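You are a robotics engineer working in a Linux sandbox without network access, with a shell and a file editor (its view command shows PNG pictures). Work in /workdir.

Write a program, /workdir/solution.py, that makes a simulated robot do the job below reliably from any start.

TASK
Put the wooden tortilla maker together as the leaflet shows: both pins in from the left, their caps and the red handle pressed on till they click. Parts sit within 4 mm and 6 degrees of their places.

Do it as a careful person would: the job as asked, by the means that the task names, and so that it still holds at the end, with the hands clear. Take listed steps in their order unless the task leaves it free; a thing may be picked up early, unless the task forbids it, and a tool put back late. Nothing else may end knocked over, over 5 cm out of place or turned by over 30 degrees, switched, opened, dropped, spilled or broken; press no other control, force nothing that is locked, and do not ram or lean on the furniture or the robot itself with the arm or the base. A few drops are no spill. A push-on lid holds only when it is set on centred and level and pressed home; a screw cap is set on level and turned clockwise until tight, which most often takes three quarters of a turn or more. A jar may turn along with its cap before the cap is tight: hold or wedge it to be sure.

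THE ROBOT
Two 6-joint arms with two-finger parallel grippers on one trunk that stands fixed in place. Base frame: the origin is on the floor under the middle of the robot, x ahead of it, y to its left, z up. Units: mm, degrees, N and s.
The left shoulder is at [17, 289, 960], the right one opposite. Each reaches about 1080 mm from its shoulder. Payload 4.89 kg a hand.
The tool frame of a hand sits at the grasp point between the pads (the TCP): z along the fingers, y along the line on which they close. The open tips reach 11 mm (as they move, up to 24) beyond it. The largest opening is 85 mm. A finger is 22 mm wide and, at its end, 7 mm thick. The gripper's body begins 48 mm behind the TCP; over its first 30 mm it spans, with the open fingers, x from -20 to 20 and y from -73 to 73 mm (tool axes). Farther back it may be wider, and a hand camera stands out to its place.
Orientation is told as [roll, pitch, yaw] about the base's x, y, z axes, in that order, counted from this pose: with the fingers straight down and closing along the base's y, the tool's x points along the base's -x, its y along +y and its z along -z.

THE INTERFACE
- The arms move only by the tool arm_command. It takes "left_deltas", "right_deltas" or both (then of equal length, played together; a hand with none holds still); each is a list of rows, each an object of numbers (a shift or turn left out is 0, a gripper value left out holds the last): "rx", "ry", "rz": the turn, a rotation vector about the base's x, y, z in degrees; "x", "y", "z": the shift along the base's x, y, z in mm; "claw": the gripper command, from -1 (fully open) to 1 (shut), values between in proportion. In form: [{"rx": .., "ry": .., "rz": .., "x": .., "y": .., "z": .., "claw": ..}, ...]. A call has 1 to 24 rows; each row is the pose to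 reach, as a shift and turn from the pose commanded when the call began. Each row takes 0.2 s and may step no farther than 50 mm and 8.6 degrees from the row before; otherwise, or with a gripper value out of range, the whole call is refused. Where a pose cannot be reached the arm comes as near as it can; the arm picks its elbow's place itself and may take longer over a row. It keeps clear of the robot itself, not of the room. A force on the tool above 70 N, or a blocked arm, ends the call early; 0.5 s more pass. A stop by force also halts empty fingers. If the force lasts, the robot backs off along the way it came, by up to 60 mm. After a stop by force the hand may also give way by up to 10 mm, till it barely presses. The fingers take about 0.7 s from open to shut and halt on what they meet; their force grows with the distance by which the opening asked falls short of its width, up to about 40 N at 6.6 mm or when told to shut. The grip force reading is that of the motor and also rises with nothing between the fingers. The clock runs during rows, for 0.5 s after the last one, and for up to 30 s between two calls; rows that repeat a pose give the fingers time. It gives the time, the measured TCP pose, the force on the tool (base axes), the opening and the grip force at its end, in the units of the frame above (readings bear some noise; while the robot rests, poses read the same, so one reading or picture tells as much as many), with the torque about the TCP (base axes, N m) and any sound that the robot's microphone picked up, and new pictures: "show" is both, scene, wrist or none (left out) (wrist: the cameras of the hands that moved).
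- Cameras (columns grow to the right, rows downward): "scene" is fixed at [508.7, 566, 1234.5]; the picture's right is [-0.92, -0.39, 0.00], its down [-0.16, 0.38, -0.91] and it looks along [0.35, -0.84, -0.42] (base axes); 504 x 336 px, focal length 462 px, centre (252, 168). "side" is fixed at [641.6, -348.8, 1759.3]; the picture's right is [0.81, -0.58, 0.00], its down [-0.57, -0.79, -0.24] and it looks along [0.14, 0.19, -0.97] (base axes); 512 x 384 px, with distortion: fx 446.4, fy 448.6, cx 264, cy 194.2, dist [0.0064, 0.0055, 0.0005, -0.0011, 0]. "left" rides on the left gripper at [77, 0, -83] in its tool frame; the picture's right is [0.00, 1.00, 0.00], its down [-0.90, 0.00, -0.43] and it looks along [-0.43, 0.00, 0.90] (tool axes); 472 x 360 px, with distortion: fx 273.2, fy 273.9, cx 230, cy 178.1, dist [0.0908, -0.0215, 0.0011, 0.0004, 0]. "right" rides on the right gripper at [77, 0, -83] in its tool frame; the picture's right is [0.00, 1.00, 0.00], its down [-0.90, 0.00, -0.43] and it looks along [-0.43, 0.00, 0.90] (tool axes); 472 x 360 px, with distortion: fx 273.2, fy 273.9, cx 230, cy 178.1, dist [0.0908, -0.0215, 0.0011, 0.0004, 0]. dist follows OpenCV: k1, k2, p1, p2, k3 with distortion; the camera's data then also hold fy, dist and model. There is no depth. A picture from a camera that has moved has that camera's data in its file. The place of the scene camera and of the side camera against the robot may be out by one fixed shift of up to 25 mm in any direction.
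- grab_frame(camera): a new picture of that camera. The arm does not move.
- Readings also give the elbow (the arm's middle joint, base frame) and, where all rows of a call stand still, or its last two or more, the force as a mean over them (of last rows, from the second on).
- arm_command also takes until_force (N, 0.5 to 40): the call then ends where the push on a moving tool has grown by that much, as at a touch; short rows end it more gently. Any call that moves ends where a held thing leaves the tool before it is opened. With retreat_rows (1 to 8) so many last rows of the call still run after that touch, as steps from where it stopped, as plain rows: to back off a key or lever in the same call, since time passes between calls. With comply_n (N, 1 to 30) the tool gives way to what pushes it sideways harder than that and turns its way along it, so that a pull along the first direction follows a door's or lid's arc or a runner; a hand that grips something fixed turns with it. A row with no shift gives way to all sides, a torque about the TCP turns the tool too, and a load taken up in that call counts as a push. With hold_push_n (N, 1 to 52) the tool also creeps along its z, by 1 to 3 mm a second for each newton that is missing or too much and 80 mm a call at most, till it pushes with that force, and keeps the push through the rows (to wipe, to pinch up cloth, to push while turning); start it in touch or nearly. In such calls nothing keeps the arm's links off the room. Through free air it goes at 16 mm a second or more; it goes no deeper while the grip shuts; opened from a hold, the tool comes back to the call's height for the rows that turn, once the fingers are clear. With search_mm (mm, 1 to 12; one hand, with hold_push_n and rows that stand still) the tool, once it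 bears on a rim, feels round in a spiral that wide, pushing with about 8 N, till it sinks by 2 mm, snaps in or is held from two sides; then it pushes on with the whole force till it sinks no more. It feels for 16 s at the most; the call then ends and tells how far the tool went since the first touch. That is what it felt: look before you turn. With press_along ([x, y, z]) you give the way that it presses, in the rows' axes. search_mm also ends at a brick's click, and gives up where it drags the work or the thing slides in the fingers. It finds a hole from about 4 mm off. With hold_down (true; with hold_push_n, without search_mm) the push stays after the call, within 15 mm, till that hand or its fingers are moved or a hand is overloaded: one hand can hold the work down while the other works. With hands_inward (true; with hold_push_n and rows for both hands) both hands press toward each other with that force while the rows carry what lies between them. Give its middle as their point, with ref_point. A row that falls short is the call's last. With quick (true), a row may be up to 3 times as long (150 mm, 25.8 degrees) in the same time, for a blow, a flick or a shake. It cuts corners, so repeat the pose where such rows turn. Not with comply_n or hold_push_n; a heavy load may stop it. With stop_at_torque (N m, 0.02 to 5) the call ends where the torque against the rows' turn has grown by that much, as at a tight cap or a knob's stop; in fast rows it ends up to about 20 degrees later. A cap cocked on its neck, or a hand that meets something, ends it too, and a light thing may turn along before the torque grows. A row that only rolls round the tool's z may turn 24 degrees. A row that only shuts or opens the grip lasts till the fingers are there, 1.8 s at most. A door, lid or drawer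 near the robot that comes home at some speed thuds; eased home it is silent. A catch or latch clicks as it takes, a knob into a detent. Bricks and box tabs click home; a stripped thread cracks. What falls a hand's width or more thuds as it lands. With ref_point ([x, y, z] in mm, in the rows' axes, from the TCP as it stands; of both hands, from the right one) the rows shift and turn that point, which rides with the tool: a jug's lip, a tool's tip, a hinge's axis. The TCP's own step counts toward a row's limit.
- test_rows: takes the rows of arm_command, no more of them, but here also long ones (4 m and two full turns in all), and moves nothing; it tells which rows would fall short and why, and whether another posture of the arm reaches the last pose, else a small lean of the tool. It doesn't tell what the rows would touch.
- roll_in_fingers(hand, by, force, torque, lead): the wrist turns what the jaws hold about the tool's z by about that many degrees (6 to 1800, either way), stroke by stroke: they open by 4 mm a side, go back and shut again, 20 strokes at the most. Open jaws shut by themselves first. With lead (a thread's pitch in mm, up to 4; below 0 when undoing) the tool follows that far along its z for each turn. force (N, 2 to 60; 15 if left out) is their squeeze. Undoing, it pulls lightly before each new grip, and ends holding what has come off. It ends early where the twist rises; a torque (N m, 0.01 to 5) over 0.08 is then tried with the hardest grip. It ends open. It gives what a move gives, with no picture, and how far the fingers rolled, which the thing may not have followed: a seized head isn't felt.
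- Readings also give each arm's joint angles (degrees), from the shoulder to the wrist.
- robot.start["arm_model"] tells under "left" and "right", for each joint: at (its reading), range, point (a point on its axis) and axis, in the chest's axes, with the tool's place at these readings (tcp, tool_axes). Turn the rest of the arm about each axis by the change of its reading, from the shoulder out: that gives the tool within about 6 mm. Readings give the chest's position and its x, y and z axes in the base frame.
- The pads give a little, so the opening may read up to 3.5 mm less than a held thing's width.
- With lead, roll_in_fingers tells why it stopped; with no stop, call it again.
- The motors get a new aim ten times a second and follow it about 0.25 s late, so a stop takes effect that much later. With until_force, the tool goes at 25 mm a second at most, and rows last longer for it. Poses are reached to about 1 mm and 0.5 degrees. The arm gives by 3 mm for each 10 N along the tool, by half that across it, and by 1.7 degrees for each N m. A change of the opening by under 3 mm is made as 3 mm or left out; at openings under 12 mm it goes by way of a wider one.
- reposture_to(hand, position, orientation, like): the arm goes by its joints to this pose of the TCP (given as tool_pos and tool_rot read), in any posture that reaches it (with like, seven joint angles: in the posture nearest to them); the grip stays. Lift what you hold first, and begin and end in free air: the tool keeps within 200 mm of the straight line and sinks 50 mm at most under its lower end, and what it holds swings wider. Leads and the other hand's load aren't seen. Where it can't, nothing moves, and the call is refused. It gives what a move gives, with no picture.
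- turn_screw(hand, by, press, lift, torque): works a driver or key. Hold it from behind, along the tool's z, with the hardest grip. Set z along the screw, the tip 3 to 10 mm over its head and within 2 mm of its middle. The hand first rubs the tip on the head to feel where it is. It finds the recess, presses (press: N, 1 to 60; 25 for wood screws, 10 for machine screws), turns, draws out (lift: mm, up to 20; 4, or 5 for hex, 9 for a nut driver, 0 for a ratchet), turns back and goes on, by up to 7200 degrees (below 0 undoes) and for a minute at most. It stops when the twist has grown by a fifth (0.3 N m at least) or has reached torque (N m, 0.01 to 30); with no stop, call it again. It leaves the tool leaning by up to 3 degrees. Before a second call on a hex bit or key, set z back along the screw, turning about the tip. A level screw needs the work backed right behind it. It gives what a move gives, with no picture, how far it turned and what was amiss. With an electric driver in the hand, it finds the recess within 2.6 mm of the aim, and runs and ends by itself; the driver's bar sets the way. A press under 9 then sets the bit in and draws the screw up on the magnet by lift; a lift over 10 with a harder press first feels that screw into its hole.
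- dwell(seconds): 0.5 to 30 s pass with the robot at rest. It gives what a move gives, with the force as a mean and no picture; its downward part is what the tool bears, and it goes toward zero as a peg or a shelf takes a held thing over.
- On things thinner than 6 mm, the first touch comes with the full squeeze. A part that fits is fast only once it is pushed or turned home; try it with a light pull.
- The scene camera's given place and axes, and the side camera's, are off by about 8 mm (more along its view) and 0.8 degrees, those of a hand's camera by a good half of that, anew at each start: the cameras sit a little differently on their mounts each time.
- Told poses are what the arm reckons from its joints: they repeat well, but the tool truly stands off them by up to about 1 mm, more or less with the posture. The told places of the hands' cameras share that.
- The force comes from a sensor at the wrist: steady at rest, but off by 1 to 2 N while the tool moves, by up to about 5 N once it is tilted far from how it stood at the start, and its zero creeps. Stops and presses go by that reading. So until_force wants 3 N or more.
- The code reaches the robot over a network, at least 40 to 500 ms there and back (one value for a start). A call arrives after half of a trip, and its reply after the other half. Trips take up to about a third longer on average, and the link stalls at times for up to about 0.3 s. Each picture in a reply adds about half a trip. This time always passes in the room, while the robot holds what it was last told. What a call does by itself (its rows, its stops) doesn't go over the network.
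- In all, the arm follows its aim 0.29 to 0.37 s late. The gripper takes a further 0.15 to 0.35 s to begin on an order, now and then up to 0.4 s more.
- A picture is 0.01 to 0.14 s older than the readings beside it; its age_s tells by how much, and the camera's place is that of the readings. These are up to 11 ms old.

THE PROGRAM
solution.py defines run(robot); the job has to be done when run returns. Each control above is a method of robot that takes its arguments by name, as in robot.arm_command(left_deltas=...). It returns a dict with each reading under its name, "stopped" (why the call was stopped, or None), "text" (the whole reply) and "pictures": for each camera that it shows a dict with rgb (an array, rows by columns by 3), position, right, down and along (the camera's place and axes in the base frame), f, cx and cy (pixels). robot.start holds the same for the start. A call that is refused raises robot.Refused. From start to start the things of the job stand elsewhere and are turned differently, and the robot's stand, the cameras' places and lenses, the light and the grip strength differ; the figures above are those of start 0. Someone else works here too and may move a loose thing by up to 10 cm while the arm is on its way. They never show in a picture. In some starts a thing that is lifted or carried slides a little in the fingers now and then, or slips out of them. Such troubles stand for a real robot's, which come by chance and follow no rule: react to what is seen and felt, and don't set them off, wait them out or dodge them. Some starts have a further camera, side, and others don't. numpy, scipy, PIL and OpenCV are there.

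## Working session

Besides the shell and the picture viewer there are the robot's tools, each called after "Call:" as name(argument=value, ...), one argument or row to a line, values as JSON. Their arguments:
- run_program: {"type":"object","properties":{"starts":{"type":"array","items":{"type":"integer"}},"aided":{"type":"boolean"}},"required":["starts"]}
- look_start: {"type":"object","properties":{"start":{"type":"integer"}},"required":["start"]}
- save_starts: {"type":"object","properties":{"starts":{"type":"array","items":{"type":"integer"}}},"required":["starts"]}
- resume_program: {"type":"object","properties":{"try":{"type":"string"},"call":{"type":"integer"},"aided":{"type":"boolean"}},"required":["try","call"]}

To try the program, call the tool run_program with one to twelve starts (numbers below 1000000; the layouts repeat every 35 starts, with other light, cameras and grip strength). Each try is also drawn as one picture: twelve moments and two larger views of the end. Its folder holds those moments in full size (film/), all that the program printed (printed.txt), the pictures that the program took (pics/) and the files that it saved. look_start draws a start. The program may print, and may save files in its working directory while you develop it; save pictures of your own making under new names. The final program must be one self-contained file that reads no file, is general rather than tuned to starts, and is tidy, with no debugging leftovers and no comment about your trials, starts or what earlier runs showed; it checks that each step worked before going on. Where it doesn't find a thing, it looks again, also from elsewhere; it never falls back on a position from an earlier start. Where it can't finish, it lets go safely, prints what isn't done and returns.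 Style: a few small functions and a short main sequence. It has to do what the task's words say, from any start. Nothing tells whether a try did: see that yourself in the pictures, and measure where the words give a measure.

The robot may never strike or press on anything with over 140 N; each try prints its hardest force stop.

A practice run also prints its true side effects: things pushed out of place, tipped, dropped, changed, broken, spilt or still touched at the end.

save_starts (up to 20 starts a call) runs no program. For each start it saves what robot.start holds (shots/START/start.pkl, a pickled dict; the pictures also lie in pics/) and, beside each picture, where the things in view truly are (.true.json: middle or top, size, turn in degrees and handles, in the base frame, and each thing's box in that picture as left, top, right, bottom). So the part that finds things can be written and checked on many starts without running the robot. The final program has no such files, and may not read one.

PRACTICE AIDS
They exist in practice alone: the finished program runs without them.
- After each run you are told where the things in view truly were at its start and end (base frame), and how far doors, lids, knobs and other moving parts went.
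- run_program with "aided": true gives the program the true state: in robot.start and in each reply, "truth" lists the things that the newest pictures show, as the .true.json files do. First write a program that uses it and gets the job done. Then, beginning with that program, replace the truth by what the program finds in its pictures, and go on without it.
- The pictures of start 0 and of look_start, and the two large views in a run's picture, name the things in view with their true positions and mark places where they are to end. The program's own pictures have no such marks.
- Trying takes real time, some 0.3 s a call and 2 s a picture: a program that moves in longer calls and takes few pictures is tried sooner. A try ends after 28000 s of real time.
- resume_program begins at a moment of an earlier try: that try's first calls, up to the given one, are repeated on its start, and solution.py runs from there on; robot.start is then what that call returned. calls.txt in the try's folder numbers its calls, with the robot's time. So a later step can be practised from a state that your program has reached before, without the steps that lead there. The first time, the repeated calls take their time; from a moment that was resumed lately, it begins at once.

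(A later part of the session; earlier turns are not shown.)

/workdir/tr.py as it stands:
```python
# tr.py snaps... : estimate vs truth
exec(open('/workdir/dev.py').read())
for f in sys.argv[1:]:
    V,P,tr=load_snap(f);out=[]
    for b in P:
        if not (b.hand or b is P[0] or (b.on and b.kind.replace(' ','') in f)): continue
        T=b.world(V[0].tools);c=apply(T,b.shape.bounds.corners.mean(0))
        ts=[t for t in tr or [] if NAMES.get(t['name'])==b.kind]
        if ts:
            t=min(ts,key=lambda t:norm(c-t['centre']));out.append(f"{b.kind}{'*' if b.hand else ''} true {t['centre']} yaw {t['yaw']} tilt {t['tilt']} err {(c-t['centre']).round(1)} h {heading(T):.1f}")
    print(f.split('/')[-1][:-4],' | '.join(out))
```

Call:
run_program(
  starts=[56,60,62,63,64,65,66,68,72,76],
  aided=true,
)

```text
start 56: the program ran to its end; ended at 885 s after 329 calls; force stops 0; side effects: none; picture: runs/029_start56/film.png
truly, at the start (base frame, mm): bottom board middle [838.0, -208.0, 788.0], turned -92.0 degrees; top board middle [904.0, -27.0, 757.0], turned -90.0 degrees; pressure block middle [748.0, -45.0, 751.0], turned 125.0 degrees; wooden lever middle [814.0, -347.0, 752.0], turned -98.0 degrees; long pin middle [681.0, -178.0, 747.0], turned 93.0 degrees; short pin middle [918.0, -462.0, 747.0], turned 74.0 degrees; pin cap middle [649.0, -343.0, 749.0], turned 175.0 degrees; pin cap middle [779.0, -433.0, 749.0], turned -172.0 degrees; lever handle middle [733.0, -425.0, 754.0], turned 173.0 degrees
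truly, at the end (base frame, mm): bottom board middle [801.0, -202.0, 788.0], turned -92.0 degrees; top board middle [783.0, -202.0, 782.0], turned -92.0 degrees; pressure block middle [780.0, -202.0, 795.0], turned 88.0 degrees; wooden lever middle [796.0, -203.0, 819.0], turned -92.0 degrees; long pin middle [701.0, -197.0, 777.0], turned 178.0 degrees; short pin middle [895.0, -205.0, 819.0], turned -2.0 degrees; pin cap middle [894.0, -247.0, 819.0], turned 178.0 degrees; pin cap middle [697.0, -287.0, 777.0], turned 178.0 degrees; lever handle middle [678.0, -198.0, 819.0], turned -89.0 degrees; brown carton right wall middle [782.0, 405.0, 744.0], turned to 2.0 degrees (shut 90.0, open 0.0); brown carton back wall middle [782.0, 443.0, 751.0], turned to 178.0 degrees (shut 90.0, open 0.0); red tape gun middle [816.0, 214.0, 769.0], turned 10.0 degrees
truly, parts that move: brown carton right bottom flap turns from 90 (shut) to 0 (open) degrees: -0 at the start, -0 to -0 on the way, -0 at the end; brown carton back bottom flap turns from 90 (shut) to 0 (open) degrees: 0 at the start, 0 to 0 on the way, 0 at the end; brown carton right wall turns from 90 (shut) to 0 (open) degrees: 2 at the start, 2 to 2 on the way, 2 at the end; brown carton back wall turns from 90 (shut) to 0 (open) degrees: 178 at the start, 178 to 178 on the way, 178 at the end; brown carton right top flap turns from 90 (shut) to 0 (open) degrees: -0 at the start, -0 to -0 on the way, -0 at the end; brown carton back top flap turns from 90 (shut) to 0 (open) degrees: 0 at the start, 0 to 0 on the way, 0 at the end; brown carton front bottom flap turns from 90 (shut) to 0 (open) degrees: 0 at the start, 0 to 0 on the way, 0 at the end
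[86] the bottom board is no longer where it was 28
[89] the left arm has no free way 29
[427] the right arm was stopped on its way 158
The tortilla maker is put together.

start 60: the program ran to its end; ended at 789 s after 302 calls; force stops 0; side effects: none; picture: runs/029_start60/film.png
truly, at the start (base frame, mm): bottom board middle [908.0, -239.0, 788.0], turned -97.0 degrees; top board middle [960.0, -7.0, 757.0], turned -73.0 degrees; pressure block middle [770.0, -18.0, 751.0], turned 78.0 degrees; wooden lever middle [896.0, -365.0, 752.0], turned -88.0 degrees; long pin middle [702.0, -136.0, 747.0], turned 95.0 degrees; short pin middle [980.0, -443.0, 747.0], turned 66.0 degrees; pin cap middle [710.0, -318.0, 749.0], turned 179.0 degrees; pin cap middle [886.0, -418.0, 749.0], turned 166.0 degrees; lever handle middle [783.0, -443.0, 754.0], turned 162.0 degrees
truly, at the end (base frame, mm): bottom board middle [832.0, -141.0, 788.0], turned -92.0 degrees; top board middle [814.0, -141.0, 782.0], turned -92.0 degrees; pressure block middle [812.0, -142.0, 795.0], turned -92.0 degrees; wooden lever middle [827.0, -142.0, 819.0], turned -92.0 degrees; long pin middle [732.0, -137.0, 777.0], turned 178.0 degrees; short pin middle [927.0, -144.0, 819.0], turned -2.0 degrees; pin cap middle [729.0, -227.0, 777.0], turned -2.0 degrees; pin cap middle [926.0, -186.0, 819.0], turned 178.0 degrees; lever handle middle [710.0, -138.0, 819.0], turned -91.0 degrees; brown carton back bottom flap middle [742.0, 443.0, 751.0], turned to 0.0 degrees (shut 90.0, open 0.0); brown carton back wall middle [832.0, 443.0, 751.0], turned to 178.0 degrees (shut 90.0, open 0.0)
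truly, parts that move: brown carton right bottom flap turns from 90 (shut) to 0 (open) degrees: -0 at the start, -0 to -0 on the way, -0 at the end; brown carton back bottom flap turns from 90 (shut) to 0 (open) degrees: 0 at the start, 0 to 0 on the way, 0 at the end; brown carton right wall turns from 90 (shut) to 0 (open) degrees: 2 at the start, 2 to 2 on the way, 2 at the end; brown carton back wall turns from 90 (shut) to 0 (open) degrees: 178 at the start, 178 to 178 on the way, 178 at the end; brown carton right top flap turns from 90 (shut) to 0 (open) degrees: -0 at the start, -0 to -0 on the way, -0 at the end; brown carton back top flap turns from 90 (shut) to 0 (open) degrees: 0 at the start, 0 to 0 on the way, 0 at the end
The tortilla maker is put together.

start 62: the program ran to its end; ended at 692 s after 293 calls; force stops 0; side effects: none; picture: runs/029_start62/film.png
truly, at the start (base frame, mm): bottom board middle [892.0, -222.0, 788.0], turned -87.0 degrees; top board middle [872.0, 10.0, 757.0], turned 4.0 degrees; pressure block middle [715.0, -12.0, 751.0], turned 54.0 degrees; wooden lever middle [882.0, -367.0, 752.0], turned -95.0 degrees; long pin middle [715.0, -184.0, 747.0], turned 92.0 degrees; short pin middle [963.0, -472.0, 747.0], turned 76.0 degrees; pin cap middle [818.0, -413.0, 749.0], turned 161.0 degrees; pin cap middle [758.0, -420.0, 749.0], turned 133.0 degrees; lever handle middle [706.0, -407.0, 754.0], turned 169.0 degrees
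truly, at the end (base frame, mm): bottom board middle [832.0, -146.0, 788.0], turned -91.0 degrees; top board middle [814.0, -146.0, 782.0], turned -91.0 degrees; pressure block middle [812.0, -146.0, 795.0], turned -91.0 degrees; wooden lever middle [827.0, -146.0, 819.0], turned -91.0 degrees; long pin middle [732.0, -144.0, 777.0], turned 179.0 degrees; short pin middle [927.0, -146.0, 819.0], turned -1.0 degrees; pin cap middle [731.0, -234.0, 777.0], turned 179.0 degrees; pin cap middle [926.0, -188.0, 819.0], turned 179.0 degrees; lever handle middle [710.0, -144.0, 819.0], turned -86.0 degrees; brown carton right bottom flap middle [746.0, 405.0, 744.0], turned to -0.0 degrees (shut 90.0, open 0.0); brown carton back bottom flap middle [742.0, 442.0, 751.0], turned to 0.0 degrees (shut 90.0, open 0.0); brown carton right wall middle [832.0, 404.0, 744.0], turned to 2.0 degrees (shut 90.0, open 0.0); brown carton back wall middle [832.0, 442.0, 751.0], turned to 178.0 degrees (shut 90.0, open 0.0)
truly, parts that move: brown carton right bottom flap turns from 90 (shut) to 0 (open) degrees: -0 at the start, -0 to -0 on the way, -0 at the end; brown carton back bottom flap turns from 90 (shut) to 0 (open) degrees: 0 at the start, 0 to 0 on the way, 0 at the end; brown carton right wall turns from 90 (shut) to 0 (open) degrees: 2 at the start, 2 to 2 on the way, 2 at the end; brown carton back wall turns from 90 (shut) to 0 (open) degrees: 178 at the start, 178 to 178 on the way, 178 at the end; brown carton right top flap turns from 90 (shut) to 0 (open) degrees: -0 at the start, -0 to -0 on the way, -0 at the end; brown carton back top flap turns from 90 (shut) to 0 (open) degrees: 0 at the start, 0 to 0 on the way, 0 at the end
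The tortilla maker is put together.

start 63: the program ran to its end; ended at 999 s after 429 calls; force stops 0; side effects: none; picture: runs/029_start63/film.png
truly, at the start (base frame, mm): bottom board middle [945.0, -219.0, 788.0], turned -101.0 degrees; top board middle [957.0, -6.0, 757.0], turned -85.0 degrees; pressure block middle [774.0, 56.0, 751.0], turned 149.0 degrees; wooden lever middle [941.0, -377.0, 752.0], turned -93.0 degrees; long pin middle [760.0, -152.0, 747.0], turned 77.0 degrees; short pin middle [1033.0, -478.0, 747.0], turned 76.0 degrees; pin cap middle [735.0, -287.0, 749.0], turned 172.0 degrees; pin cap middle [861.0, -433.0, 749.0], turned 166.0 degrees; lever handle middle [766.0, -427.0, 754.0], turned -160.0 degrees; red tape gun middle [916.0, 214.0, 769.0], turned 10.0 degrees; brown carton right bottom flap middle [796.0, 405.0, 744.0], turned to -0.0 degrees (shut 90.0, open 0.0); brown carton back bottom flap middle [792.0, 442.0, 751.0], turned to 0.0 degrees (shut 90.0, open 0.0); brown carton right wall middle [882.0, 404.0, 744.0], turned to 2.0 degrees (shut 90.0, open 0.0); brown carton back wall middle [882.0, 442.0, 751.0], turned to 178.0 degrees (shut 90.0, open 0.0)
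truly, at the end (base frame, mm): bottom board middle [881.0, -119.0, 788.0], turned -76.0 degrees; top board middle [865.0, -123.0, 782.0], turned -76.0 degrees; pressure block middle [863.0, -124.0, 795.0], turned 104.0 degrees; wooden lever middle [876.0, -120.0, 819.0], turned -76.0 degrees; long pin middle [784.0, -141.0, 777.0], turned -166.0 degrees; short pin middle [972.0, -95.0, 819.0], turned 14.0 degrees; pin cap middle [805.0, -228.0, 777.0], turned -166.0 degrees; pin cap middle [982.0, -136.0, 819.0], turned 14.0 degrees; lever handle middle [760.0, -148.0, 818.0], turned 1.0 degrees; brown carton right bottom flap middle [796.0, 405.0, 744.0], turned to -0.0 degrees (shut 90.0, open 0.0); brown carton back bottom flap middle [792.0, 442.0, 751.0], turned to 0.0 degrees (shut 90.0, open 0.0)
truly, parts that move: brown carton right bottom flap turns from 90 (shut) to 0 (open) degrees: -0 at the start, -0 to -0 on the way, -0 at the end; brown carton back bottom flap turns from 90 (shut) to 0 (open) degrees: 0 at the start, 0 to 0 on the way, 0 at the end; brown carton right wall turns from 90 (shut) to 0 (open) degrees: 2 at the start, 2 to 2 on the way, 2 at the end; brown carton back wall turns from 90 (shut) to 0 (open) degrees: 178 at the start, 178 to 178 on the way, 178 at the end; brown carton right top flap turns from 90 (shut) to 0 (open) degrees: -0 at the start, -0 to -0 on the way, -0 at the end; brown carton back top flap turns from 90 (shut) to 0 (open) degrees: 0 at the start, 0 to 0 on the way, 0 at the end
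[688] the right hand cannot get at the work 294
[729] the right hand cannot get at the work 314
[772] the right hand cannot get at the work 333
[818] the right hand cannot get at the work 352
[860] the right hand cannot get at the work 371
[905] the right hand cannot get at the work 390
[953] the right hand cannot get at the work 409
[997] the right hand cannot get at the work 428
Stopped because the right hand cannot get at the work. Not done: the handle.

start 64: the program ran to its end; ended at 698 s after 288 calls; force stops 0; side effects: none; picture: runs/029_start64/film.png
truly, at the start (base frame, mm): bottom board middle [868.0, -220.0, 788.0], turned -96.0 degrees; top board middle [923.0, 0.0, 757.0], turned -89.0 degrees; pressure block middle [727.0, 8.0, 751.0], turned 12.0 degrees; wooden lever middle [903.0, -362.0, 752.0], turned -98.0 degrees; long pin middle [698.0, -165.0, 747.0], turned 100.0 degrees; short pin middle [1035.0, -460.0, 747.0], turned 69.0 degrees; pin cap middle [764.0, -416.0, 749.0], turned 159.0 degrees; pin cap middle [968.0, -460.0, 749.0], turned -162.0 degrees; lever handle middle [697.0, -444.0, 754.0], turned -162.0 degrees
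truly, at the end (base frame, mm): bottom board middle [833.0, -140.0, 788.0], turned -91.0 degrees; top board middle [815.0, -140.0, 782.0], turned -91.0 degrees; pressure block middle [813.0, -140.0, 795.0], turned -91.0 degrees; wooden lever middle [828.0, -140.0, 819.0], turned -91.0 degrees; long pin middle [733.0, -136.0, 777.0], turned 179.0 degrees; short pin middle [928.0, -140.0, 819.0], turned -1.0 degrees; pin cap middle [731.0, -226.0, 777.0], turned -1.0 degrees; pin cap middle [927.0, -182.0, 819.0], turned -2.0 degrees; lever handle middle [711.0, -137.0, 819.0], turned 56.0 degrees; brown carton right bottom flap middle [746.0, 405.0, 744.0], turned to -0.0 degrees (shut 90.0, open 0.0); brown carton back bottom flap middle [742.0, 443.0, 751.0], turned to 0.0 degrees (shut 90.0, open 0.0); brown carton right wall middle [832.0, 405.0, 744.0], turned to 2.0 degrees (shut 90.0, open 0.0); brown carton back wall middle [832.0, 443.0, 751.0], turned to 178.0 degrees (shut 90.0, open 0.0)
truly, parts that move: brown carton right bottom flap turns from 90 (shut) to 0 (open) degrees: -0 at the start, -0 to -0 on the way, -0 at the end; brown carton back bottom flap turns from 90 (shut) to 0 (open) degrees: 0 at the start, 0 to 0 on the way, 0 at the end; brown carton right wall turns from 90 (shut) to 0 (open) degrees: 2 at the start, 2 to 2 on the way, 2 at the end; brown carton back wall turns from 90 (shut) to 0 (open) degrees: 178 at the start, 178 to 178 on the way, 178 at the end; brown carton right top flap turns from 90 (shut) to 0 (open) degrees: -0 at the start, -0 to -0 on the way, -0 at the end; brown carton back top flap turns from 90 (shut) to 0 (open) degrees: 0 at the start, 0 to 0 on the way, 0 at the end
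The tortilla maker is put together.

start 65: the program ran to its end; ended at 1305 s after 501 calls; force stops 0; side effects: none; picture: runs/029_start65/film.png
truly, at the start (base frame, mm): bottom board middle [938.0, -272.0, 788.0], turned -73.0 degrees; top board middle [975.0, -35.0, 757.0], turned -99.0 degrees; pressure block middle [805.0, -56.0, 751.0], turned 177.0 degrees; wooden lever middle [869.0, -422.0, 752.0], turned -86.0 degrees; long pin middle [763.0, -265.0, 747.0], turned 91.0 degrees; short pin middle [982.0, -512.0, 747.0], turned 93.0 degrees; pin cap middle [754.0, -470.0, 749.0], turned -172.0 degrees; pin cap middle [840.0, -483.0, 749.0], turned 130.0 degrees; lever handle middle [879.0, -577.0, 754.0], turned -171.0 degrees
truly, at the end (base frame, mm): bottom board middle [834.0, -144.0, 788.0], turned -93.0 degrees; top board middle [816.0, -144.0, 782.0], turned -93.0 degrees; pressure block middle [814.0, -144.0, 795.0], turned 87.0 degrees; wooden lever middle [829.0, -144.0, 819.0], turned -93.0 degrees; long pin middle [734.0, -138.0, 777.0], turned 177.0 degrees; short pin middle [929.0, -148.0, 819.0], turned -5.0 degrees; pin cap middle [926.0, -190.0, 819.0], turned 180.0 degrees; pin cap middle [729.0, -227.0, 777.0], turned 177.0 degrees; lever handle middle [712.0, -139.0, 819.0], turned 20.0 degrees; brown carton back bottom flap middle [742.0, 393.0, 751.0], turned to 0.0 degrees (shut 90.0, open 0.0); brown carton right bottom flap middle [746.0, 355.0, 744.0], turned to -0.0 degrees (shut 90.0, open 0.0); brown carton back wall middle [832.0, 393.0, 751.0], turned to 178.0 degrees (shut 90.0, open 0.0); brown carton right wall middle [832.0, 355.0, 744.0], turned to 2.0 degrees (shut 90.0, open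 0.0); brown carton left bottom flap middle [746.0, 585.0, 748.0], turned to 0.0 degrees (shut 90.0, open 0.0)
truly, parts that move: brown carton back bottom flap turns from 90 (shut) to 0 (open) degrees: 0 at the start, 0 to 0 on the way, 0 at the end; brown carton right bottom flap turns from 90 (shut) to 0 (open) degrees: -0 at the start, -0 to -0 on the way, -0 at the end; brown carton back wall turns from 90 (shut) to 0 (open) degrees: 178 at the start, 178 to 178 on the way, 178 at the end; brown carton right wall turns from 90 (shut) to 0 (open) degrees: 2 at the start, 2 to 2 on the way, 2 at the end; brown carton front bottom flap turns from 90 (shut) to 0 (open) degrees: 0 at the start, 0 to 0 on the way, 0 at the end; brown carton left bottom flap turns from 90 (shut) to 0 (open) degrees: 0 at the start, 0 to 0 on the way, 0 at the end; brown carton right top flap turns from 90 (shut) to 0 (open) degrees: -0 at the start, -0 to -0 on the way, -0 at the end; brown carton back top flap turns from 90 (shut) to 0 (open) degrees: 0 at the start, 0 to 0 on the way, 0 at the end
[182] there is no way to take the top board to its place 79
[871] there is no way to take the short pin to its place 325
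The tortilla maker is put together.

start 66: the program ran to its end; ended at 783 s after 301 calls; force stops 0; side effects: none; picture: runs/029_start66/film.png
truly, at the start (base frame, mm): bottom board middle [927.0, -298.0, 788.0], turned -91.0 degrees; top board middle [938.0, -68.0, 757.0], turned -170.0 degrees; pressure block middle [760.0, -88.0, 751.0], turned 83.0 degrees; wooden lever middle [859.0, -414.0, 752.0], turned -91.0 degrees; long pin middle [712.0, -271.0, 747.0], turned 87.0 degrees; short pin middle [982.0, -542.0, 747.0], turned 105.0 degrees; pin cap middle [781.0, -294.0, 749.0], turned 133.0 degrees; pin cap middle [783.0, -488.0, 749.0], turned 151.0 degrees; lever handle middle [732.0, -477.0, 754.0], turned 170.0 degrees; red tape gun middle [866.0, 164.0, 769.0], turned 10.0 degrees; brown carton right bottom flap middle [746.0, 355.0, 744.0], turned to -0.0 degrees (shut 90.0, open 0.0); brown carton back bottom flap middle [742.0, 393.0, 751.0], turned to 0.0 degrees (shut 90.0, open 0.0); brown carton right wall middle [832.0, 355.0, 744.0], turned to 2.0 degrees (shut 90.0, open 0.0)
truly, at the end (base frame, mm): bottom board middle [830.0, -168.0, 788.0], turned -90.0 degrees; top board middle [812.0, -168.0, 782.0], turned -90.0 degrees; pressure block middle [809.0, -169.0, 795.0], turned -90.0 degrees; wooden lever middle [824.0, -168.0, 819.0], turned -90.0 degrees; long pin middle [729.0, -167.0, 777.0], turned 0.0 degrees; short pin middle [924.0, -167.0, 819.0], turned 0.0 degrees; pin cap middle [729.0, -257.0, 777.0], turned 0.0 degrees; pin cap middle [924.0, -209.0, 819.0], turned -1.0 degrees; lever handle middle [707.0, -168.0, 819.0], turned -80.0 degrees; brown carton back bottom flap middle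 [742.0, 393.0, 751.0], turned to 0.0 degrees (shut 90.0, open 0.0); brown carton right bottom flap middle [746.0, 355.0, 744.0], turned to -0.0 degrees (shut 90.0, open 0.0); brown carton back wall middle [832.0, 393.0, 751.0], turned to 178.0 degrees (shut 90.0, open 0.0); brown carton right wall middle [832.0, 355.0, 744.0], turned to 2.0 degrees (shut 90.0, open 0.0); brown carton front bottom flap middle [742.0, 547.0, 742.0], turned to 0.0 degrees (shut 90.0, open 0.0); brown carton left bottom flap middle [746.0, 585.0, 748.0], turned to 0.0 degrees (shut 90.0, open 0.0)
truly, parts that move: brown carton right bottom flap turns from 90 (shut) to 0 (open) degrees: -0 at the start, -0 to -0 on the way, -0 at the end; brown carton back bottom flap turns from 90 (shut) to 0 (open) degrees: 0 at the start, 0 to 0 on the way, 0 at the end; brown carton right wall turns from 90 (shut) to 0 (open) degrees: 2 at the start, 2 to 2 on the way, 2 at the end; brown carton back wall turns from 90 (shut) to 0 (open) degrees: 178 at the start, 178 to 178 on the way, 178 at the end; brown carton front bottom flap turns from 90 (shut) to 0 (open) degrees: 0 at the start, 0 to 0 on the way, 0 at the end; brown carton left bottom flap turns from 90 (shut) to 0 (open) degrees: 0 at the start, 0 to 0 on the way, 0 at the end; brown carton right top flap turns from 90 (shut) to 0 (open) degrees: -0 at the start, -0 to -0 on the way, -0 at the end; brown carton back top flap turns from 90 (shut) to 0 (open) degrees: 0 at the start, 0 to 0 on the way, 0 at the end
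[82] the bottom board is no longer where it was 28
The tortilla maker is put together.

start 68: the program ran to its end; ended at 904 s after 364 calls; force stops 0; side effects: none; picture: runs/029_start68/film.png
truly, at the start (base frame, mm): bottom board middle [940.0, -226.0, 788.0], turned -75.0 degrees; top board middle [932.0, -7.0, 757.0], turned 85.0 degrees; pressure block middle [723.0, -2.0, 751.0], turned 7.0 degrees; wooden lever middle [897.0, -360.0, 752.0], turned -90.0 degrees; long pin middle [698.0, -176.0, 747.0], turned 94.0 degrees; short pin middle [958.0, -494.0, 747.0], turned 102.0 degrees; pin cap middle [703.0, -303.0, 749.0], turned 160.0 degrees; pin cap middle [866.0, -471.0, 749.0], turned -178.0 degrees; lever handle middle [776.0, -496.0, 754.0], turned 141.0 degrees; red tape gun middle [866.0, 214.0, 769.0], turned 10.0 degrees; brown carton right bottom flap middle [746.0, 405.0, 744.0], turned to -0.0 degrees (shut 90.0, open 0.0)
truly, at the end (base frame, mm): bottom board middle [833.0, -145.0, 788.0], turned -90.0 degrees; top board middle [815.0, -145.0, 782.0], turned -90.0 degrees; pressure block middle [813.0, -145.0, 795.0], turned -90.0 degrees; wooden lever middle [828.0, -146.0, 819.0], turned -90.0 degrees; long pin middle [733.0, -143.0, 777.0], turned 180.0 degrees; short pin middle [928.0, -145.0, 819.0], turned -1.0 degrees; pin cap middle [732.0, -233.0, 777.0], turned 180.0 degrees; pin cap middle [928.0, -187.0, 819.0], turned -38.0 degrees; lever handle middle [711.0, -145.0, 819.0], turned -82.0 degrees; brown carton right bottom flap middle [746.0, 405.0, 744.0], turned to -0.0 degrees (shut 90.0, open 0.0); brown carton back bottom flap middle [742.0, 443.0, 751.0], turned to 0.0 degrees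 (shut 90.0, open 0.0); brown carton right wall middle [832.0, 405.0, 744.0], turned to 2.0 degrees (shut 90.0, open 0.0); brown carton back wall middle [832.0, 443.0, 751.0], turned to 178.0 degrees (shut 90.0, open 0.0)
truly, parts that move: brown carton right bottom flap turns from 90 (shut) to 0 (open) degrees: -0 at the start, -0 to -0 on the way, -0 at the end; brown carton back bottom flap turns from 90 (shut) to 0 (open) degrees: 0 at the start, 0 to 0 on the way, 0 at the end; brown carton right wall turns from 90 (shut) to 0 (open) degrees: 2 at the start, 2 to 2 on the way, 2 at the end; brown carton back wall turns from 90 (shut) to 0 (open) degrees: 178 at the start, 178 to 178 on the way, 178 at the end; brown carton right top flap turns from 90 (shut) to 0 (open) degrees: -0 at the start, -0 to -0 on the way, -0 at the end; brown carton back top flap turns from 90 (shut) to 0 (open) degrees: 0 at the start, 0 to 0 on the way, 0 at the end
[108] the left arm was stopped on its way 39
[160] the bottom board is no longer where it was 57
The tortilla maker is put together.

start 72: the program ran to its end; ended at 836 s after 305 calls; force stops 0; side effects: none; picture: runs/029_start72/film.png
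truly, at the start (base frame, mm): bottom board middle [931.0, -196.0, 788.0], turned -97.0 degrees; top board middle [984.0, -1.0, 757.0], turned 92.0 degrees; pressure block middle [807.0, -2.0, 751.0], turned 2.0 degrees; wooden lever middle [881.0, -345.0, 752.0], turned -97.0 degrees; long pin middle [751.0, -130.0, 747.0], turned 91.0 degrees; short pin middle [960.0, -450.0, 747.0], turned 128.0 degrees; pin cap middle [730.0, -355.0, 749.0], turned 144.0 degrees; pin cap middle [832.0, -420.0, 749.0], turned -162.0 degrees; lever handle middle [730.0, -461.0, 754.0], turned 158.0 degrees
truly, at the end (base frame, mm): bottom board middle [836.0, -141.0, 788.0], turned -93.0 degrees; top board middle [818.0, -140.0, 782.0], turned -93.0 degrees; pressure block middle [815.0, -140.0, 795.0], turned -92.0 degrees; wooden lever middle [831.0, -140.0, 819.0], turned -93.0 degrees; long pin middle [736.0, -135.0, 777.0], turned 177.0 degrees; short pin middle [930.0, -144.0, 819.0], turned -3.0 degrees; pin cap middle [732.0, -225.0, 777.0], turned 177.0 degrees; pin cap middle [928.0, -186.0, 819.0], turned 178.0 degrees; lever handle middle [714.0, -134.0, 819.0], turned 63.0 degrees; brown carton right bottom flap middle [746.0, 405.0, 744.0], turned to -0.0 degrees (shut 90.0, open 0.0); brown carton back bottom flap middle [742.0, 443.0, 751.0], turned to 0.0 degrees (shut 90.0, open 0.0); brown carton right wall middle [832.0, 405.0, 744.0], turned to 2.0 degrees (shut 90.0, open 0.0); brown carton back wall middle [832.0, 443.0, 751.0], turned to 178.0 degrees (shut 90.0, open 0.0)
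truly, parts that move: brown carton right bottom flap turns from 90 (shut) to 0 (open) degrees: -0 at the start, -0 to -0 on the way, -0 at the end; brown carton back bottom flap turns from 90 (shut) to 0 (open) degrees: 0 at the start, 0 to 0 on the way, 0 at the end; brown carton right wall turns from 90 (shut) to 0 (open) degrees: 2 at the start, 2 to 2 on the way, 2 at the end; brown carton back wall turns from 90 (shut) to 0 (open) degrees: 178 at the start, 178 to 178 on the way, 178 at the end; brown carton right top flap turns from 90 (shut) to 0 (open) degrees: -0 at the start, -0 to -0 on the way, -0 at the end; brown carton back top flap turns from 90 (shut) to 0 (open) degrees: 0 at the start, 0 to 0 on the way, 0 at the end
The tortilla maker is put together.

start 76: the program ran to its end; ended at 418 s after 163 calls; force stops 0; side effects: tortilla block is still touched; picture: runs/029_start76/film.png
truly, at the start (base frame, mm): bottom board middle [893.0, -232.0, 788.0], turned -82.0 degrees; top board middle [964.0, -6.0, 757.0], turned -83.0 degrees; pressure block middle [813.0, -20.0, 751.0], turned 83.0 degrees; wooden lever middle [921.0, -363.0, 752.0], turned -92.0 degrees; long pin middle [733.0, -207.0, 747.0], turned 84.0 degrees; short pin middle [964.0, -488.0, 747.0], turned 79.0 degrees; pin cap middle [795.0, -408.0, 749.0], turned 171.0 degrees; pin cap middle [894.0, -408.0, 749.0], turned -176.0 degrees; lever handle middle [839.0, -522.0, 754.0], turned 146.0 degrees
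truly, at the end (base frame, mm): bottom board middle [892.0, -233.0, 788.0], turned -78.0 degrees; top board middle [875.0, -234.0, 782.0], turned -78.0 degrees; pressure block middle [872.0, -235.0, 795.0], turned -77.0 degrees; wooden lever middle [921.0, -363.0, 752.0], turned -92.0 degrees; long pin middle [794.0, -252.0, 777.0], turned -168.0 degrees; short pin middle [964.0, -488.0, 747.0], turned 79.0 degrees; pin cap middle [812.0, -340.0, 777.0], turned -168.0 degrees; pin cap middle [894.0, -408.0, 749.0], turned -176.0 degrees; lever handle middle [839.0, -522.0, 754.0], turned 146.0 degrees; tortilla maker leaflet middle [1191.0, -238.0, 873.0], turned -90.0 degrees
truly, parts that move: brown carton right bottom flap turns from 90 (shut) to 0 (open) degrees: -0 at the start, -0 to -0 on the way, -0 at the end; brown carton back bottom flap turns from 90 (shut) to 0 (open) degrees: 0 at the start, 0 to 0 on the way, 0 at the end; brown carton right wall turns from 90 (shut) to 0 (open) degrees: 2 at the start, 2 to 2 on the way, 2 at the end; brown carton back wall turns from 90 (shut) to 0 (open) degrees: 178 at the start, 178 to 178 on the way, 178 at the end; brown carton right top flap turns from 90 (shut) to 0 (open) degrees: -0 at the start, -0 to -0 on the way, -0 at the end; brown carton back top flap turns from 90 (shut) to 0 (open) degrees: 0 at the start, 0 to 0 on the way, 0 at the end
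[396] the block does not go onto its dowels 154
[403] the right arm has no free way 156
[404] the right arm has no free way 157
[407] the right arm has no free way 158
[409] the right arm has no free way 159
[411] the right arm has no free way 160
[413] the right arm has no free way 161
[416] the right arm has no free way 162
Stopped because the right arm has no free way. Not done: the block, bringing the fork within reach, the lever, the short pin, the short pin's cap, the handle.
While standing clear, the right arm has no free way.
While standing clear, the right arm has no free way.
```

```bash
cd /workdir; awk '/CHECKPOINT 4 /{p=1} p' runs/029_start76/log.txt | head -42 | cut -c1-260; python3 tr.py runs/029_start76/s0*_block.pkl; echo; grep -B3 -A3 "no free way" runs/029_start56/log.txt | cut -c1-200
```

```text
[333] CHECKPOINT 4 135
[333] plan block right (0.0 0.0 27.5 | 0.0 0.0 90.0) 50 [0. 0. 0.] [0. 0. 0.]
[347] hover block 0.87 (0.8 -0.5 0.0 | 0.0 0.0 0.0)
[354] gripped 27.9 [0.4  0.49 0.35] 41.7 (-0.2 0.2 -0.0 | -0.2 -0.1 0.2)
[362] vantage left -52.5 40 35 90
[370]   base (-0.2 -0.6 0.0 | 0.0 0.0 0.3) [0.67 0.76]
[370]   locate top board 0.78 (0.1 -0.8 0.0 | 0.0 0.0 0.3) 0.71 (0.1 -1.0 0.0 | 0.0 0.0 0.3)
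[370]   locate block 0.68 (-1.2 0.1 -0.4 | 0.0 0.3 0.2) 0.60 (-1.2 0.1 -0.5 | -0.0 0.4 0.2)
[370] aim (0.4 2.0 40.2 | -0.1 -0.0 -0.8)
[373] lead (-0.0 -0.3 0.0 | -0.1 0.1 0.2) [ 0.1  0.6 -0.1] 27.9
[374]   base (0.2 -0.2 0.0 | 0.0 0.0 -0.0) [0.58 0.76]
[374]   locate top board 0.75 (0.1 -0.4 0.0 | 0.0 0.0 0.2) 0.68 (0.1 -0.4 0.0 | 0.0 0.0 0.2)
[374]   locate block 0.64 (0.3 -0.3 0.1 | -0.0 0.2 -0.1) 0.58 (0.3 -0.4 0.1 | 0.2 0.3 -0.1)
[374] aim (0.1 -0.6 0.0 | -0.4 0.1 0.2)
[376] lead (-0.0 0.5 -0.4 | -0.4 0.1 0.2) [ 0.   0.3 -0.4] 27.9
[378]   ! right ['stopped in row 8 (right hand): UF']
[378] lead (-0.0 -0.4 13.7 | -0.5 0.1 0.2) [ 0.3 -0.9 -0.7] 27.9
[396]   ! right ['the right tool went since the first touch: [-5.3, 2.4, -0.7]']
[396] search (-4.5 2.8 -0.3 | -0.2 -0.4 3.2) [ 0.68 -0.01  6.91]
[396] TROUBLE the block does not go onto its dowels 154
[396] CHECKPOINT t154 154
[398] seek (0.0 0.0 0.0 | 0.0 0.0 0.0)
[403] TROUBLE the right arm has no free way 156
[403] CHECKPOINT t156 156
[404] seek (0.0 0.0 0.0 | 0.0 0.0 0.0)
[404] TROUBLE the right arm has no free way 157
[404] CHECKPOINT t157 157
[407] seek (0.0 0.0 0.0 | 0.0 0.0 0.0)
[407] TROUBLE the right arm has no free way 158
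[407] CHECKPOINT t158 158
[409] seek (0.0 0.0 0.0 | 0.0 0.0 0.0)
[409] TROUBLE the right arm has no free way 159
[409] CHECKPOINT t159 159
[411] seek (0.0 0.0 0.0 | 0.0 0.0 0.0)
[411] TROUBLE the right arm has no free way 160
[411] CHECKPOINT t160 160
[413] seek (0.0 0.0 0.0 | 0.0 0.0 0.0)
[413] TROUBLE the right arm has no free way 161
[413] CHECKPOINT t161 161
[416] seek (0.0 0.0 0.0 | 0.0 0.0 0.0)
[416] TROUBLE the right arm has no free way 162
[416] CHECKPOINT t162 162
s019_block bottom board true [896.0, -234.0, 788.0] yaw -81.0 tilt 0 err [-0.3  0.7  1.6] h 9.0 | block* true [877.0, -235.0, 857.0] yaw -81.0 tilt 0 err [-0.3  0.8  0.7] h 8.5
s021_block bottom board true [896.0, -234.0, 788.0] yaw -81.0 tilt 0 err [-0.1  0.7  1.6] h 8.9 | block* true [877.0, -238.0, 817.0] yaw -80.0 tilt 0 err [0.  1.1 0.5] h 9.6

[86] TROUBLE the bottom board is no longer where it was 28
[86] CHECKPOINT t28 28
[89] vantage left -7.5 30 70 50
[89] TROUBLE the left arm has no free way 29
[89] CHECKPOINT t29 29
[91] vantage left -22.5 40 70 0
[96] seek (50.0 -26.5 0.0 | 0.0 0.0 0.8)
```

```bash
cd /workdir && grep -E "plan|drag|slid|TROUBLE|hover|found (top|short|bottom)|CHECKPOINT" runs/029_start65/log.txt | cut -c1-150; echo; grep -E "plan (top|bot)|drag|slid|hover (top|bot)" runs/029_start{60,63,72,76}/log.txt | cut -c10-150
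```

```text
[0] CHECKPOINT 0 None
[39] found bottom board 0.56 (array([ 938., -272.]), 17)
[39] found top board 0.52 (array([895., -23.]), -9)
[39] found short pin 0.45 (array([ 981., -482.]), -88)
[39] CHECKPOINT 1 18
[39] drag (874.7 11.4 740.0 | 0.0 0.0 -8.8) top board
[39] plan top board right (78.7 0.0 40.6 | 0.0 -30.0 0.0) 85 [0. 0. 0.] [0. 0. 0.]
[64] hover top board 0.75 (0.2 -0.3 0.0 | 0.0 0.0 -0.2)
[76] dragged (-0.3 -0.2 -0.1 | -0.2 0.1 0.2) [ 0.9 -2.   1.7] 68.0
[81] slid 0.72 (0.0 0.2 0.1 | 0.2 -0.1 0.1)
[81] drag (894.4 -23.1 740.0 | 0.0 0.0 -8.5) top board
[81] plan top board right (78.7 0.0 40.6 | 0.0 -30.0 0.0) 85 [0. 0. 0.] [0. 0. 0.]
[84] hover top board 0.74 (0.6 0.0 0.0 | 0.0 0.0 -0.2)
[95] dragged (0.6 0.7 -0.4 | 0.1 -0.0 -0.2) [ 0.4 -1.7  2. ] 68.0
[100] slid 0.69 (-0.4 -0.3 0.4 | -0.1 0.0 0.3)
[100] drag (874.6 11.9 740.0 | 0.0 0.0 -8.3) top board
[100] plan top board right (78.7 0.0 40.6 | 0.0 -30.0 0.0) 85 [0. 0. 0.] [0. 0. 0.]
[102] hover top board 0.73 (0.2 0.1 0.0 | 0.0 0.0 -0.3)
[115] dragged (0.4 -0.2 0.1 | -0.0 0.2 0.1) [ 0.6 -2.2  2. ] 68.0
[120] slid 0.7 (0.4 -0.4 -0.1 | -0.0 -0.2 0.4)
[120] drag (895.2 -23.5 740.0 | 0.0 0.0 -7.8) top board
[120] plan top board right (78.7 0.0 40.6 | 0.0 -30.0 0.0) 85 [0. 0. 0.] [0. 0. 0.]
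[123] hover top board 0.74 (0.3 0.4 0.0 | 0.0 0.0 -0.3)
[135] dragged (0.5 0.4 -0.2 | -0.0 -0.0 0.1) [ 0.4 -1.2  2.8] 68.0
[140] slid 0.68 (-0.2 -0.1 0.2 | 0.0 0.0 0.3)
[140] drag (875.5 11.4 740.0 | 0.0 0.0 -7.4) top board
[140] plan top board right (78.7 0.0 40.6 | 0.0 -30.0 0.0) 85 [0. 0. 0.] [0. 0. 0.]
[143] hover top board 0.74 (0.2 -0.0 0.0 | 0.0 0.0 -0.2)
[156] dragged (-0.2 0.1 0.2 | 0.0 0.1 -0.0) [ 0.6 -2.3  1.7] 68.0
[161] slid 0.71 (1.0 0.9 -0.2 | 0.0 -0.1 -0.3)
[161] drag (896.5 -22.3 740.0 | 0.0 0.0 -7.7) top board
[161] plan top board right (78.7 0.0 40.6 | 0.0 -30.0 0.0) 85 [0. 0. 0.] [0. 0. 0.]
[164] hover top board 0.74 (-0.6 -0.2 0.0 | 0.0 0.0 0.0)
[176] dragged (0.2 0.4 0.1 | 0.1 0.1 -0.1) [ 0.3 -1.9  1.9] 68.0
[182] slid 0.71 (0.2 -0.3 -0.1 | -0.1 -0.1 0.3)
[182] TROUBLE there is no way to take the top board to its place 79
[182] CHECKPOINT t79 79
[219] found bottom board 0.49 (array([ 939., -273.]), 17)
[219] found top board 0.53 (array([897., -22.]), -8)
[219] found short pin 0.47 (array([1077.,   79.]), -8)
[219] drag (862.2 -1.9 740.0 | 0.0 0.0 -7.5) top board
[219] plan top board right (78.7 0.0 40.6 | 0.0 -30.0 0.0) 85 [0. 0. 0.] [0. 0. 0.]
[240] hover top board 0.76 (-0.3 -0.4 0.0 | 0.0 0.0 -0.0)
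[251] dragged (-0.4 0.5 0.4 | -0.1 0.2 -0.2) [ 0.6 -2.   2. ] 68.0
[257] slid 0.7 (1.4 0.1 -0.4 | 0.1 -0.2 0.1)
[257] plan top board right (79.7 0.0 40.1 | 0.0 -20.0 0.0) 85 [0. 0. 0.] [0. 0. 0.]
[259] hover top board 0.72 (-0.3 -0.2 0.0 | 0.0 0.0 0.0)
[298] CHECKPOINT 2 126
[298] drag (932.0 -280.0 740.0 | 0.0 0.0 0.0) bottom board
[298] plan bottom board right (91.1 0.0 73.0 | 0.0 -30.0 0.0) 85 [0. 0. 0.] [0. 0. 0.]
[306] hover bottom board 0.65 (-0.3 0.4 0.0 | 0.0 0.0 -0.1)
[318] dragged (1.2 -2.0 -1.3 | -0.1 -0.0 0.8) [ 2.4 -3.2  2.6] 64.0
[323] slid 0.65 (2.3 -1.6 1.3 | 0.1 -0.0 0.6)
[323] plan long pin left (72.4 0.0 21.7 | 0.0 -30.0 0.0) 30 [0. 0. 0.] [0. 0. 0.]
[334] hover long pin 0.65 (-2.5 -1.3 -0.1 | -0.0 0.0 0.2)
[410] CHECKPOINT 3 171
[429] plan cap right (-7.7 0.0 18.0 | 0.0 -10.0 0.0) 40 [0. 0. 0.] [0. 0. 0.]
[438] hover cap 0.8 (-0.2 -0.1 0.0 | 0.0 0.0 0.1)
[505] CHECKPOINT 4 213
[505] plan block right (0.0 0.0 27.5 | 0.0 0.0 90.0) 50 [0. 0. 0.] [0. 0. 0.]
[519] hover block 0.92 (0.5 -0.8 0.0 | 0.0 0.0 -0.0)
[560] CHECKPOINT 5 233
[560] drag (832.0 -140.0 740.0 | 0.0 0.0 -0.0) bottom board
[560] plan bottom board right (92.3 0.0 72.6 | 0.0 -20.0 0.0) 85 [0. 0. 0.] [0. 0. 0.]
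[574] hover bottom board 0.69 (-1.0 -0.1 0.0 | 0.0 0.0 0.2)
[597] dragged (-0.7 -3.3 -0.1 | -0.2 0.4 1.5) [-3.7 -5.5  1.3] 64.0
[602] slid 0.63 (0.6 -0.9 0.1 | 0.2 -0.4 0.6)
[602] CHECKPOINT 6 245
[602] plan lever right (-75.0 0.0 15.7 | 0.0 0.0 0.0) 46 [0. 0. 0.] [0. 0. 0.]
[607] hover lever 0.86 (-0.1 0.0 0.0 | 0.0 0.0 0.1)
[648] CHECKPOINT 7 263
[648] drag (792.2 -144.8 740.0 | 0.0 0.0 2.0) bottom board
[648] plan bottom board right (93.4 0.0 71.5 | 0.0 -10.0 0.0) 85 [0. 0. 0.] [0. 0. 0.]
[674] hover bottom board 0.66 (-0.2 -0.0 0.0 | 0.0 0.0 0.2)
[684] dragged (2.2 -0.5 -0.5 | -0.0 -0.4 -0.1) [ 6.1 -1.5  0.4] 64.0
[688] slid 0.67 (-0.2 -0.6 0.6 | 0.0 0.4 0.3)
[688] drag (794.3 -185.9 740.0 | 0.0 0.0 2.2) bottom board
[688] plan bottom board right (94.0 0.0 69.9 | 0.0 0.0 0.0) 85 [0. 0. 0.] [0. 0. 0.]
[708] hover bottom board 0.65 (0.0 -0.3 0.0 | 0.0 0.0 0.1)
[720] dragged (1.5 3.6 -0.5 | -0.0 -0.2 -0.8) [ 6.2  4.3 -0.1] 64.0
[725] slid 0.66 (-0.3 0.1 0.5 | -0.0 0.2 -0.3)
[725] drag (795.3 -222.1 740.0 | 0.0 0.0 1.1) bottom board
[725] plan bottom board right (94.0 0.0 69.9 | 0.0 0.0 0.0) 85 [0. 0. 0.] [0. 0. 0.]
[745] hover bottom board 0.64 (-0.2 -0.0 0.0 | 0.0 0.0 -0.1)
[757] dragged (1.5 3.9 -0.8 | 0.2 -0.1 -1.1) [ 5.3  5.9 -0.2] 64.0
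[762] slid 0.65 (0.1 0.2 0.8 | -0.2 0.1 -0.3)
[762] drag (796.8 -257.9 740.0 | 0.0 0.0 -0.3) bottom board
[762] plan bottom board right (94.0 0.0 69.9 | 0.0 0.0 0.0) 85 [0. 0. 0.] [0. 0. 0.]
[781] hover bottom board 0.61 (0.3 -0.2 0.0 | 0.0 0.0 0.3)
[793] dragged (-3.1 4.6 0.3 | 0.0 0.4 -0.9) [-7.5  6.5  0.6] 64.0
[798] slid 0.62 (0.0 0.8 -0.3 | 0.0 -0.4 -0.4)
[798] drag (793.8 -292.5 740.0 | 0.0 0.0 -1.6) bottom board
[798] plan bottom board right (94.0 0.0 69.9 | 0.0 0.0 0.0) 85 [0. 0. 0.] [0. 0. 0.]
[817] hover bottom board 0.6 (-0.3 -0.3 0.0 | 0.0 0.0 0.1)
[829] dragged (1.8 4.1 -0.6 | 0.2 -0.2 -1.0) [ 5.3  6.9 -0.8] 64.0
[834] slid 0.59 (-0.4 0.4 0.6 | -0.2 0.2 -0.5)
[834] drag (795.4 -328.1 740.0 | 0.0 0.0 -3.1) bottom board
[834] plan bottom board right (94.0 0.0 69.9 | 0.0 0.0 0.0) 85 [0. 0. 0.] [0. 0. 0.]
[854] hover bottom board 0.6 (-0.1 -0.7 0.0 | 0.0 0.0 0.4)
[866] dragged (2.0 4.0 -0.3 | 0.2 -0.1 -0.9) [ 5.2  4.8 -0.1] 64.0
[871] slid 0.61 (-0.2 0.8 0.3 | -0.2 0.1 -0.3)
[871] TROUBLE there is no way to take the short pin to its place 325
[871] CHECKPOINT t325 325
[912] found bottom board 0.5 (array([ 797., -323.]), -4)
[912] found short pin 0.52 (array([ 982., -481.]), -88)
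[912] drag (832.0 -140.0 740.0 | 0.0 0.0 0.0) bottom board
[912] plan bottom board right (93.4 0.0 71.5 | 0.0 -10.0 0.0) 85 [0. 0. 0.] [0. 0. 0.]
[928] hover bottom board 0.64 (0.1 -0.6 0.0 | 0.0 0.0 0.1)
[946] dragged (1.3 -2.1 -0.6 | -0.2 -0.1 0.6) [ 6.4 -4.1  0.4] 64.0
[951] slid 0.64 (-0.7 -0.0 0.6 | 0.2 0.1 0.4)
[951] plan bottom board right (93.4 0.0 71.5 | 0.0 -10.0 0.0) 85 [0. 0. 0.] [0. 0. 0.]
[954] hover bottom board 0.63 (-0.0 -0.9 0.0 | 0.0 0.0 0.4)
[972] dragged (1.5 0.2 -0.7 | -0.0 -0.1 -0.7) [6.6 0.9 0.6] 64.0
[977] slid 0.66 (-0.8 -0.3 0.7 | 0.0 0.1 0.3)
[977] plan short pin right (15.0 0.0 21.0 | 0.0 0.0 0.0) 30 [7. 0. 0.] [0. 0. 0.]
[983] hover short pin 0.59 (-0.3 -0.8 -0.0 | -0.0 -0.0 0.1)
[1005] plan short pin left (15.0 0.0 18.0 | 0.0 0.0 0.0) 30 [0. 0. 0.] [35.  0.  0.]
[1015] hover short pin 0.54 (-0.9 -1.8 -0.1 | -0.1 -0.0 0.9)
[1082] CHECKPOINT 8 409
[1103] plan cap right (-7.7 0.0 18.0 | 0.0 -10.0 0.0) 40 [0. 0. 0.] [0. 0. 0.]
[1112] hover cap 0.75 (0.1 -0.3 0.0 | 0.0 0.0 -0.2)
[1181] CHECKPOINT 9 452
[1205] plan handle right (-15.4 0.0 14.8 | 0.0 -20.0 0.0) 50 [0. 0. 0.] [0. 0. 0.]
[1208] hover handle 0.83 (0.1 -0.2 0.0 | 0.0 0.0 -0.0)

start60/log.txt:[41] drag (841.0 -30.9 740.0 | 0.0 0.0 17.2) top board
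start60/log.txt:[41] plan top board right (78.7 0.0 40.6 | 0.0 -30.0 0.0) 85 [0. 0. 0.] [0. 0. 0.]
start60/log.txt:[66] hover top board 0.6 (-0.8 0.7 0.0 | 0.0 0.0 -0.1)
start60/log.txt:[78] dragged (0.7 0.1 -0.3 | 0.1 -0.0 -0.0) [ 0.4  0.2 -0.4] 68.0
start60/log.txt:[84] slid 0.46 (-0.5 0.3 0.3 | -0.1 0.0 -0.0)
start60/log.txt:[84] plan top board right (79.7 0.0 40.1 | 0.0 -20.0 0.0) 85 [0. 0. 0.] [0. 0. 0.]
start60/log.txt:[87] hover top board 0.57 (0.2 -0.0 0.0 | 0.0 0.0 -0.1)
start60/log.txt:[363] drag (832.0 -140.0 740.0 | 0.0 0.0 -0.0) bottom board
start60/log.txt:[363] plan bottom board right (92.3 0.0 72.6 | 0.0 -20.0 0.0) 85 [0. 0. 0.] [0. 0. 0.]
start60/log.txt:[376] hover bottom board 0.64 (0.3 -0.6 0.0 | 0.0 0.0 0.1)
start60/log.txt:[396] dragged (-1.8 0.7 -0.6 | -0.1 -0.1 -0.6) [-3.6 -2.1 -0.5] 64.0
start60/log.txt:[401] slid 0.6 (0.1 0.0 0.6 | 0.1 0.1 0.3)
start63/log.txt:[33] drag (853.9 21.9 740.0 | 0.0 0.0 5.3) top board
start63/log.txt:[33] plan top board right (78.7 0.0 40.6 | 0.0 -30.0 0.0) 85 [0. 0. 0.] [0. 0. 0.]
start63/log.txt:[60] hover top board 0.77 (0.4 -0.1 0.0 | 0.0 0.0 0.1)
start63/log.txt:[72] dragged (-0.2 -0.1 -0.0 | 0.1 0.2 0.0) [ 0.   0.6 -2.8] 67.9
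start63/log.txt:[76] slid 0.69 (0.4 0.3 0.0 | -0.1 -0.2 -0.1)
start63/log.txt:[76] plan top board left (79.7 0.0 40.1 | 0.0 -20.0 0.0) 85 [0. 0. 0.] [0. 0. 0.]
start63/log.txt:[88] hover top board 0.69 (0.3 -0.2 0.0 | 0.0 0.0 0.0)
start63/log.txt:[102] plan top board right (79.7 0.0 40.1 | 0.0 -20.0 0.0) 85 [0. 0. 0.] [0. 0. 0.]
start63/log.txt:[114] hover top board 0.76 (-0.3 0.3 0.0 | 0.0 0.0 0.1)
start63/log.txt:[358] drag (880.0 -120.0 740.0 | 0.0 0.0 15.0) bottom board
start63/log.txt:[358] plan bottom board right (91.1 0.0 73.0 | 0.0 -30.0 0.0) 85 [0. 0. 0.] [0. 0. 0.]
start63/log.txt:[370] hover bottom board 0.73 (-0.8 -0.6 0.0 | 0.0 0.0 0.0)
start63/log.txt:[391] dragged (0.8 1.7 -0.7 | -0.0 -0.1 -0.5) [ 3.6  0.  -2.1] 64.1
start63/log.txt:[395] slid 0.64 (0.0 0.3 0.7 | -0.0 0.1 -0.2)
start72/log.txt:[41] plan top board left (125.0 -35.1 45.9 | 31.3 31.3 -86.0) 38 [0. 0. 0.] [0. 0. 0.]
start72/log.txt:[63] hover top board 0.75 (-1.2 -0.1 0.0 | 0.0 0.0 -0.0)
start72/log.txt:[92] plan top board right (125.0 -10.8 46.8 | 23.5 -23.5 87.8) 38 [0. 0. 0.] [0. 0. 0.]
start72/log.txt:[107] hover top board 0.69 (-0.4 0.6 0.0 | 0.0 0.0 -0.1)
start72/log.txt:[409] drag (832.0 -140.0 740.0 | 0.0 0.0 0.0) bottom board
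start72/log.txt:[409] plan bottom board right (91.1 0.0 73.0 | 0.0 -30.0 0.0) 85 [0. 0. 0.] [0. 0. 0.]
start72/log.txt:[423] hover bottom board 0.63 (-1.2 0.1 0.0 | 0.0 0.0 0.1)
start72/log.txt:[439] dragged (2.0 1.7 -1.0 | -0.0 -0.3 -1.0) [ 4.  -0.7  2.4] 64.1
start72/log.txt:[444] slid 0.52 (0.4 1.2 1.0 | -0.0 0.3 -0.3)
start76/log.txt:[40] drag (861.6 19.4 740.0 | 0.0 0.0 6.8) top board
start76/log.txt:[40] plan top board right (78.7 0.0 40.6 | 0.0 -30.0 0.0) 85 [0. 0. 0.] [0. 0. 0.]
start76/log.txt:[65] hover top board 0.7 (-0.3 0.4 0.0 | 0.0 0.0 -0.1)
start76/log.txt:[76] dragged (0.4 -0.3 -0.7 | 0.1 -0.0 -0.0) [ 1.1  0.3 -0.8] 68.0
start76/log.txt:[81] slid 0.61 (-0.6 1.2 0.7 | -0.1 -0.0 -0.2)
start76/log.txt:[81] drag (861.3 -19.8 740.0 | 0.0 0.0 6.6) top board
start76/log.txt:[81] plan top board left (78.7 0.0 40.6 | 0.0 -30.0 0.0) 85 [0. 0. 0.] [0. 0. 0.]
start76/log.txt:[95] hover top board 0.75 (1.4 -0.2 0.0 | 0.0 0.0 0.0)
start76/log.txt:[105] dragged (0.5 0.7 -0.2 | 0.2 -0.0 0.0) [-0.6 -1.5  0.2] 68.0
start76/log.txt:[110] slid 0.68 (-0.4 -0.0 0.2 | -0.2 0.0 -0.0)
start76/log.txt:[110] plan top board right (79.7 0.0 40.1 | 0.0 -20.0 0.0) 85 [0. 0. 0.] [0. 0. 0.]
start76/log.txt:[122] hover top board 0.69 (-1.2 0.2 0.0 | 0.0 0.0 0.0)
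```

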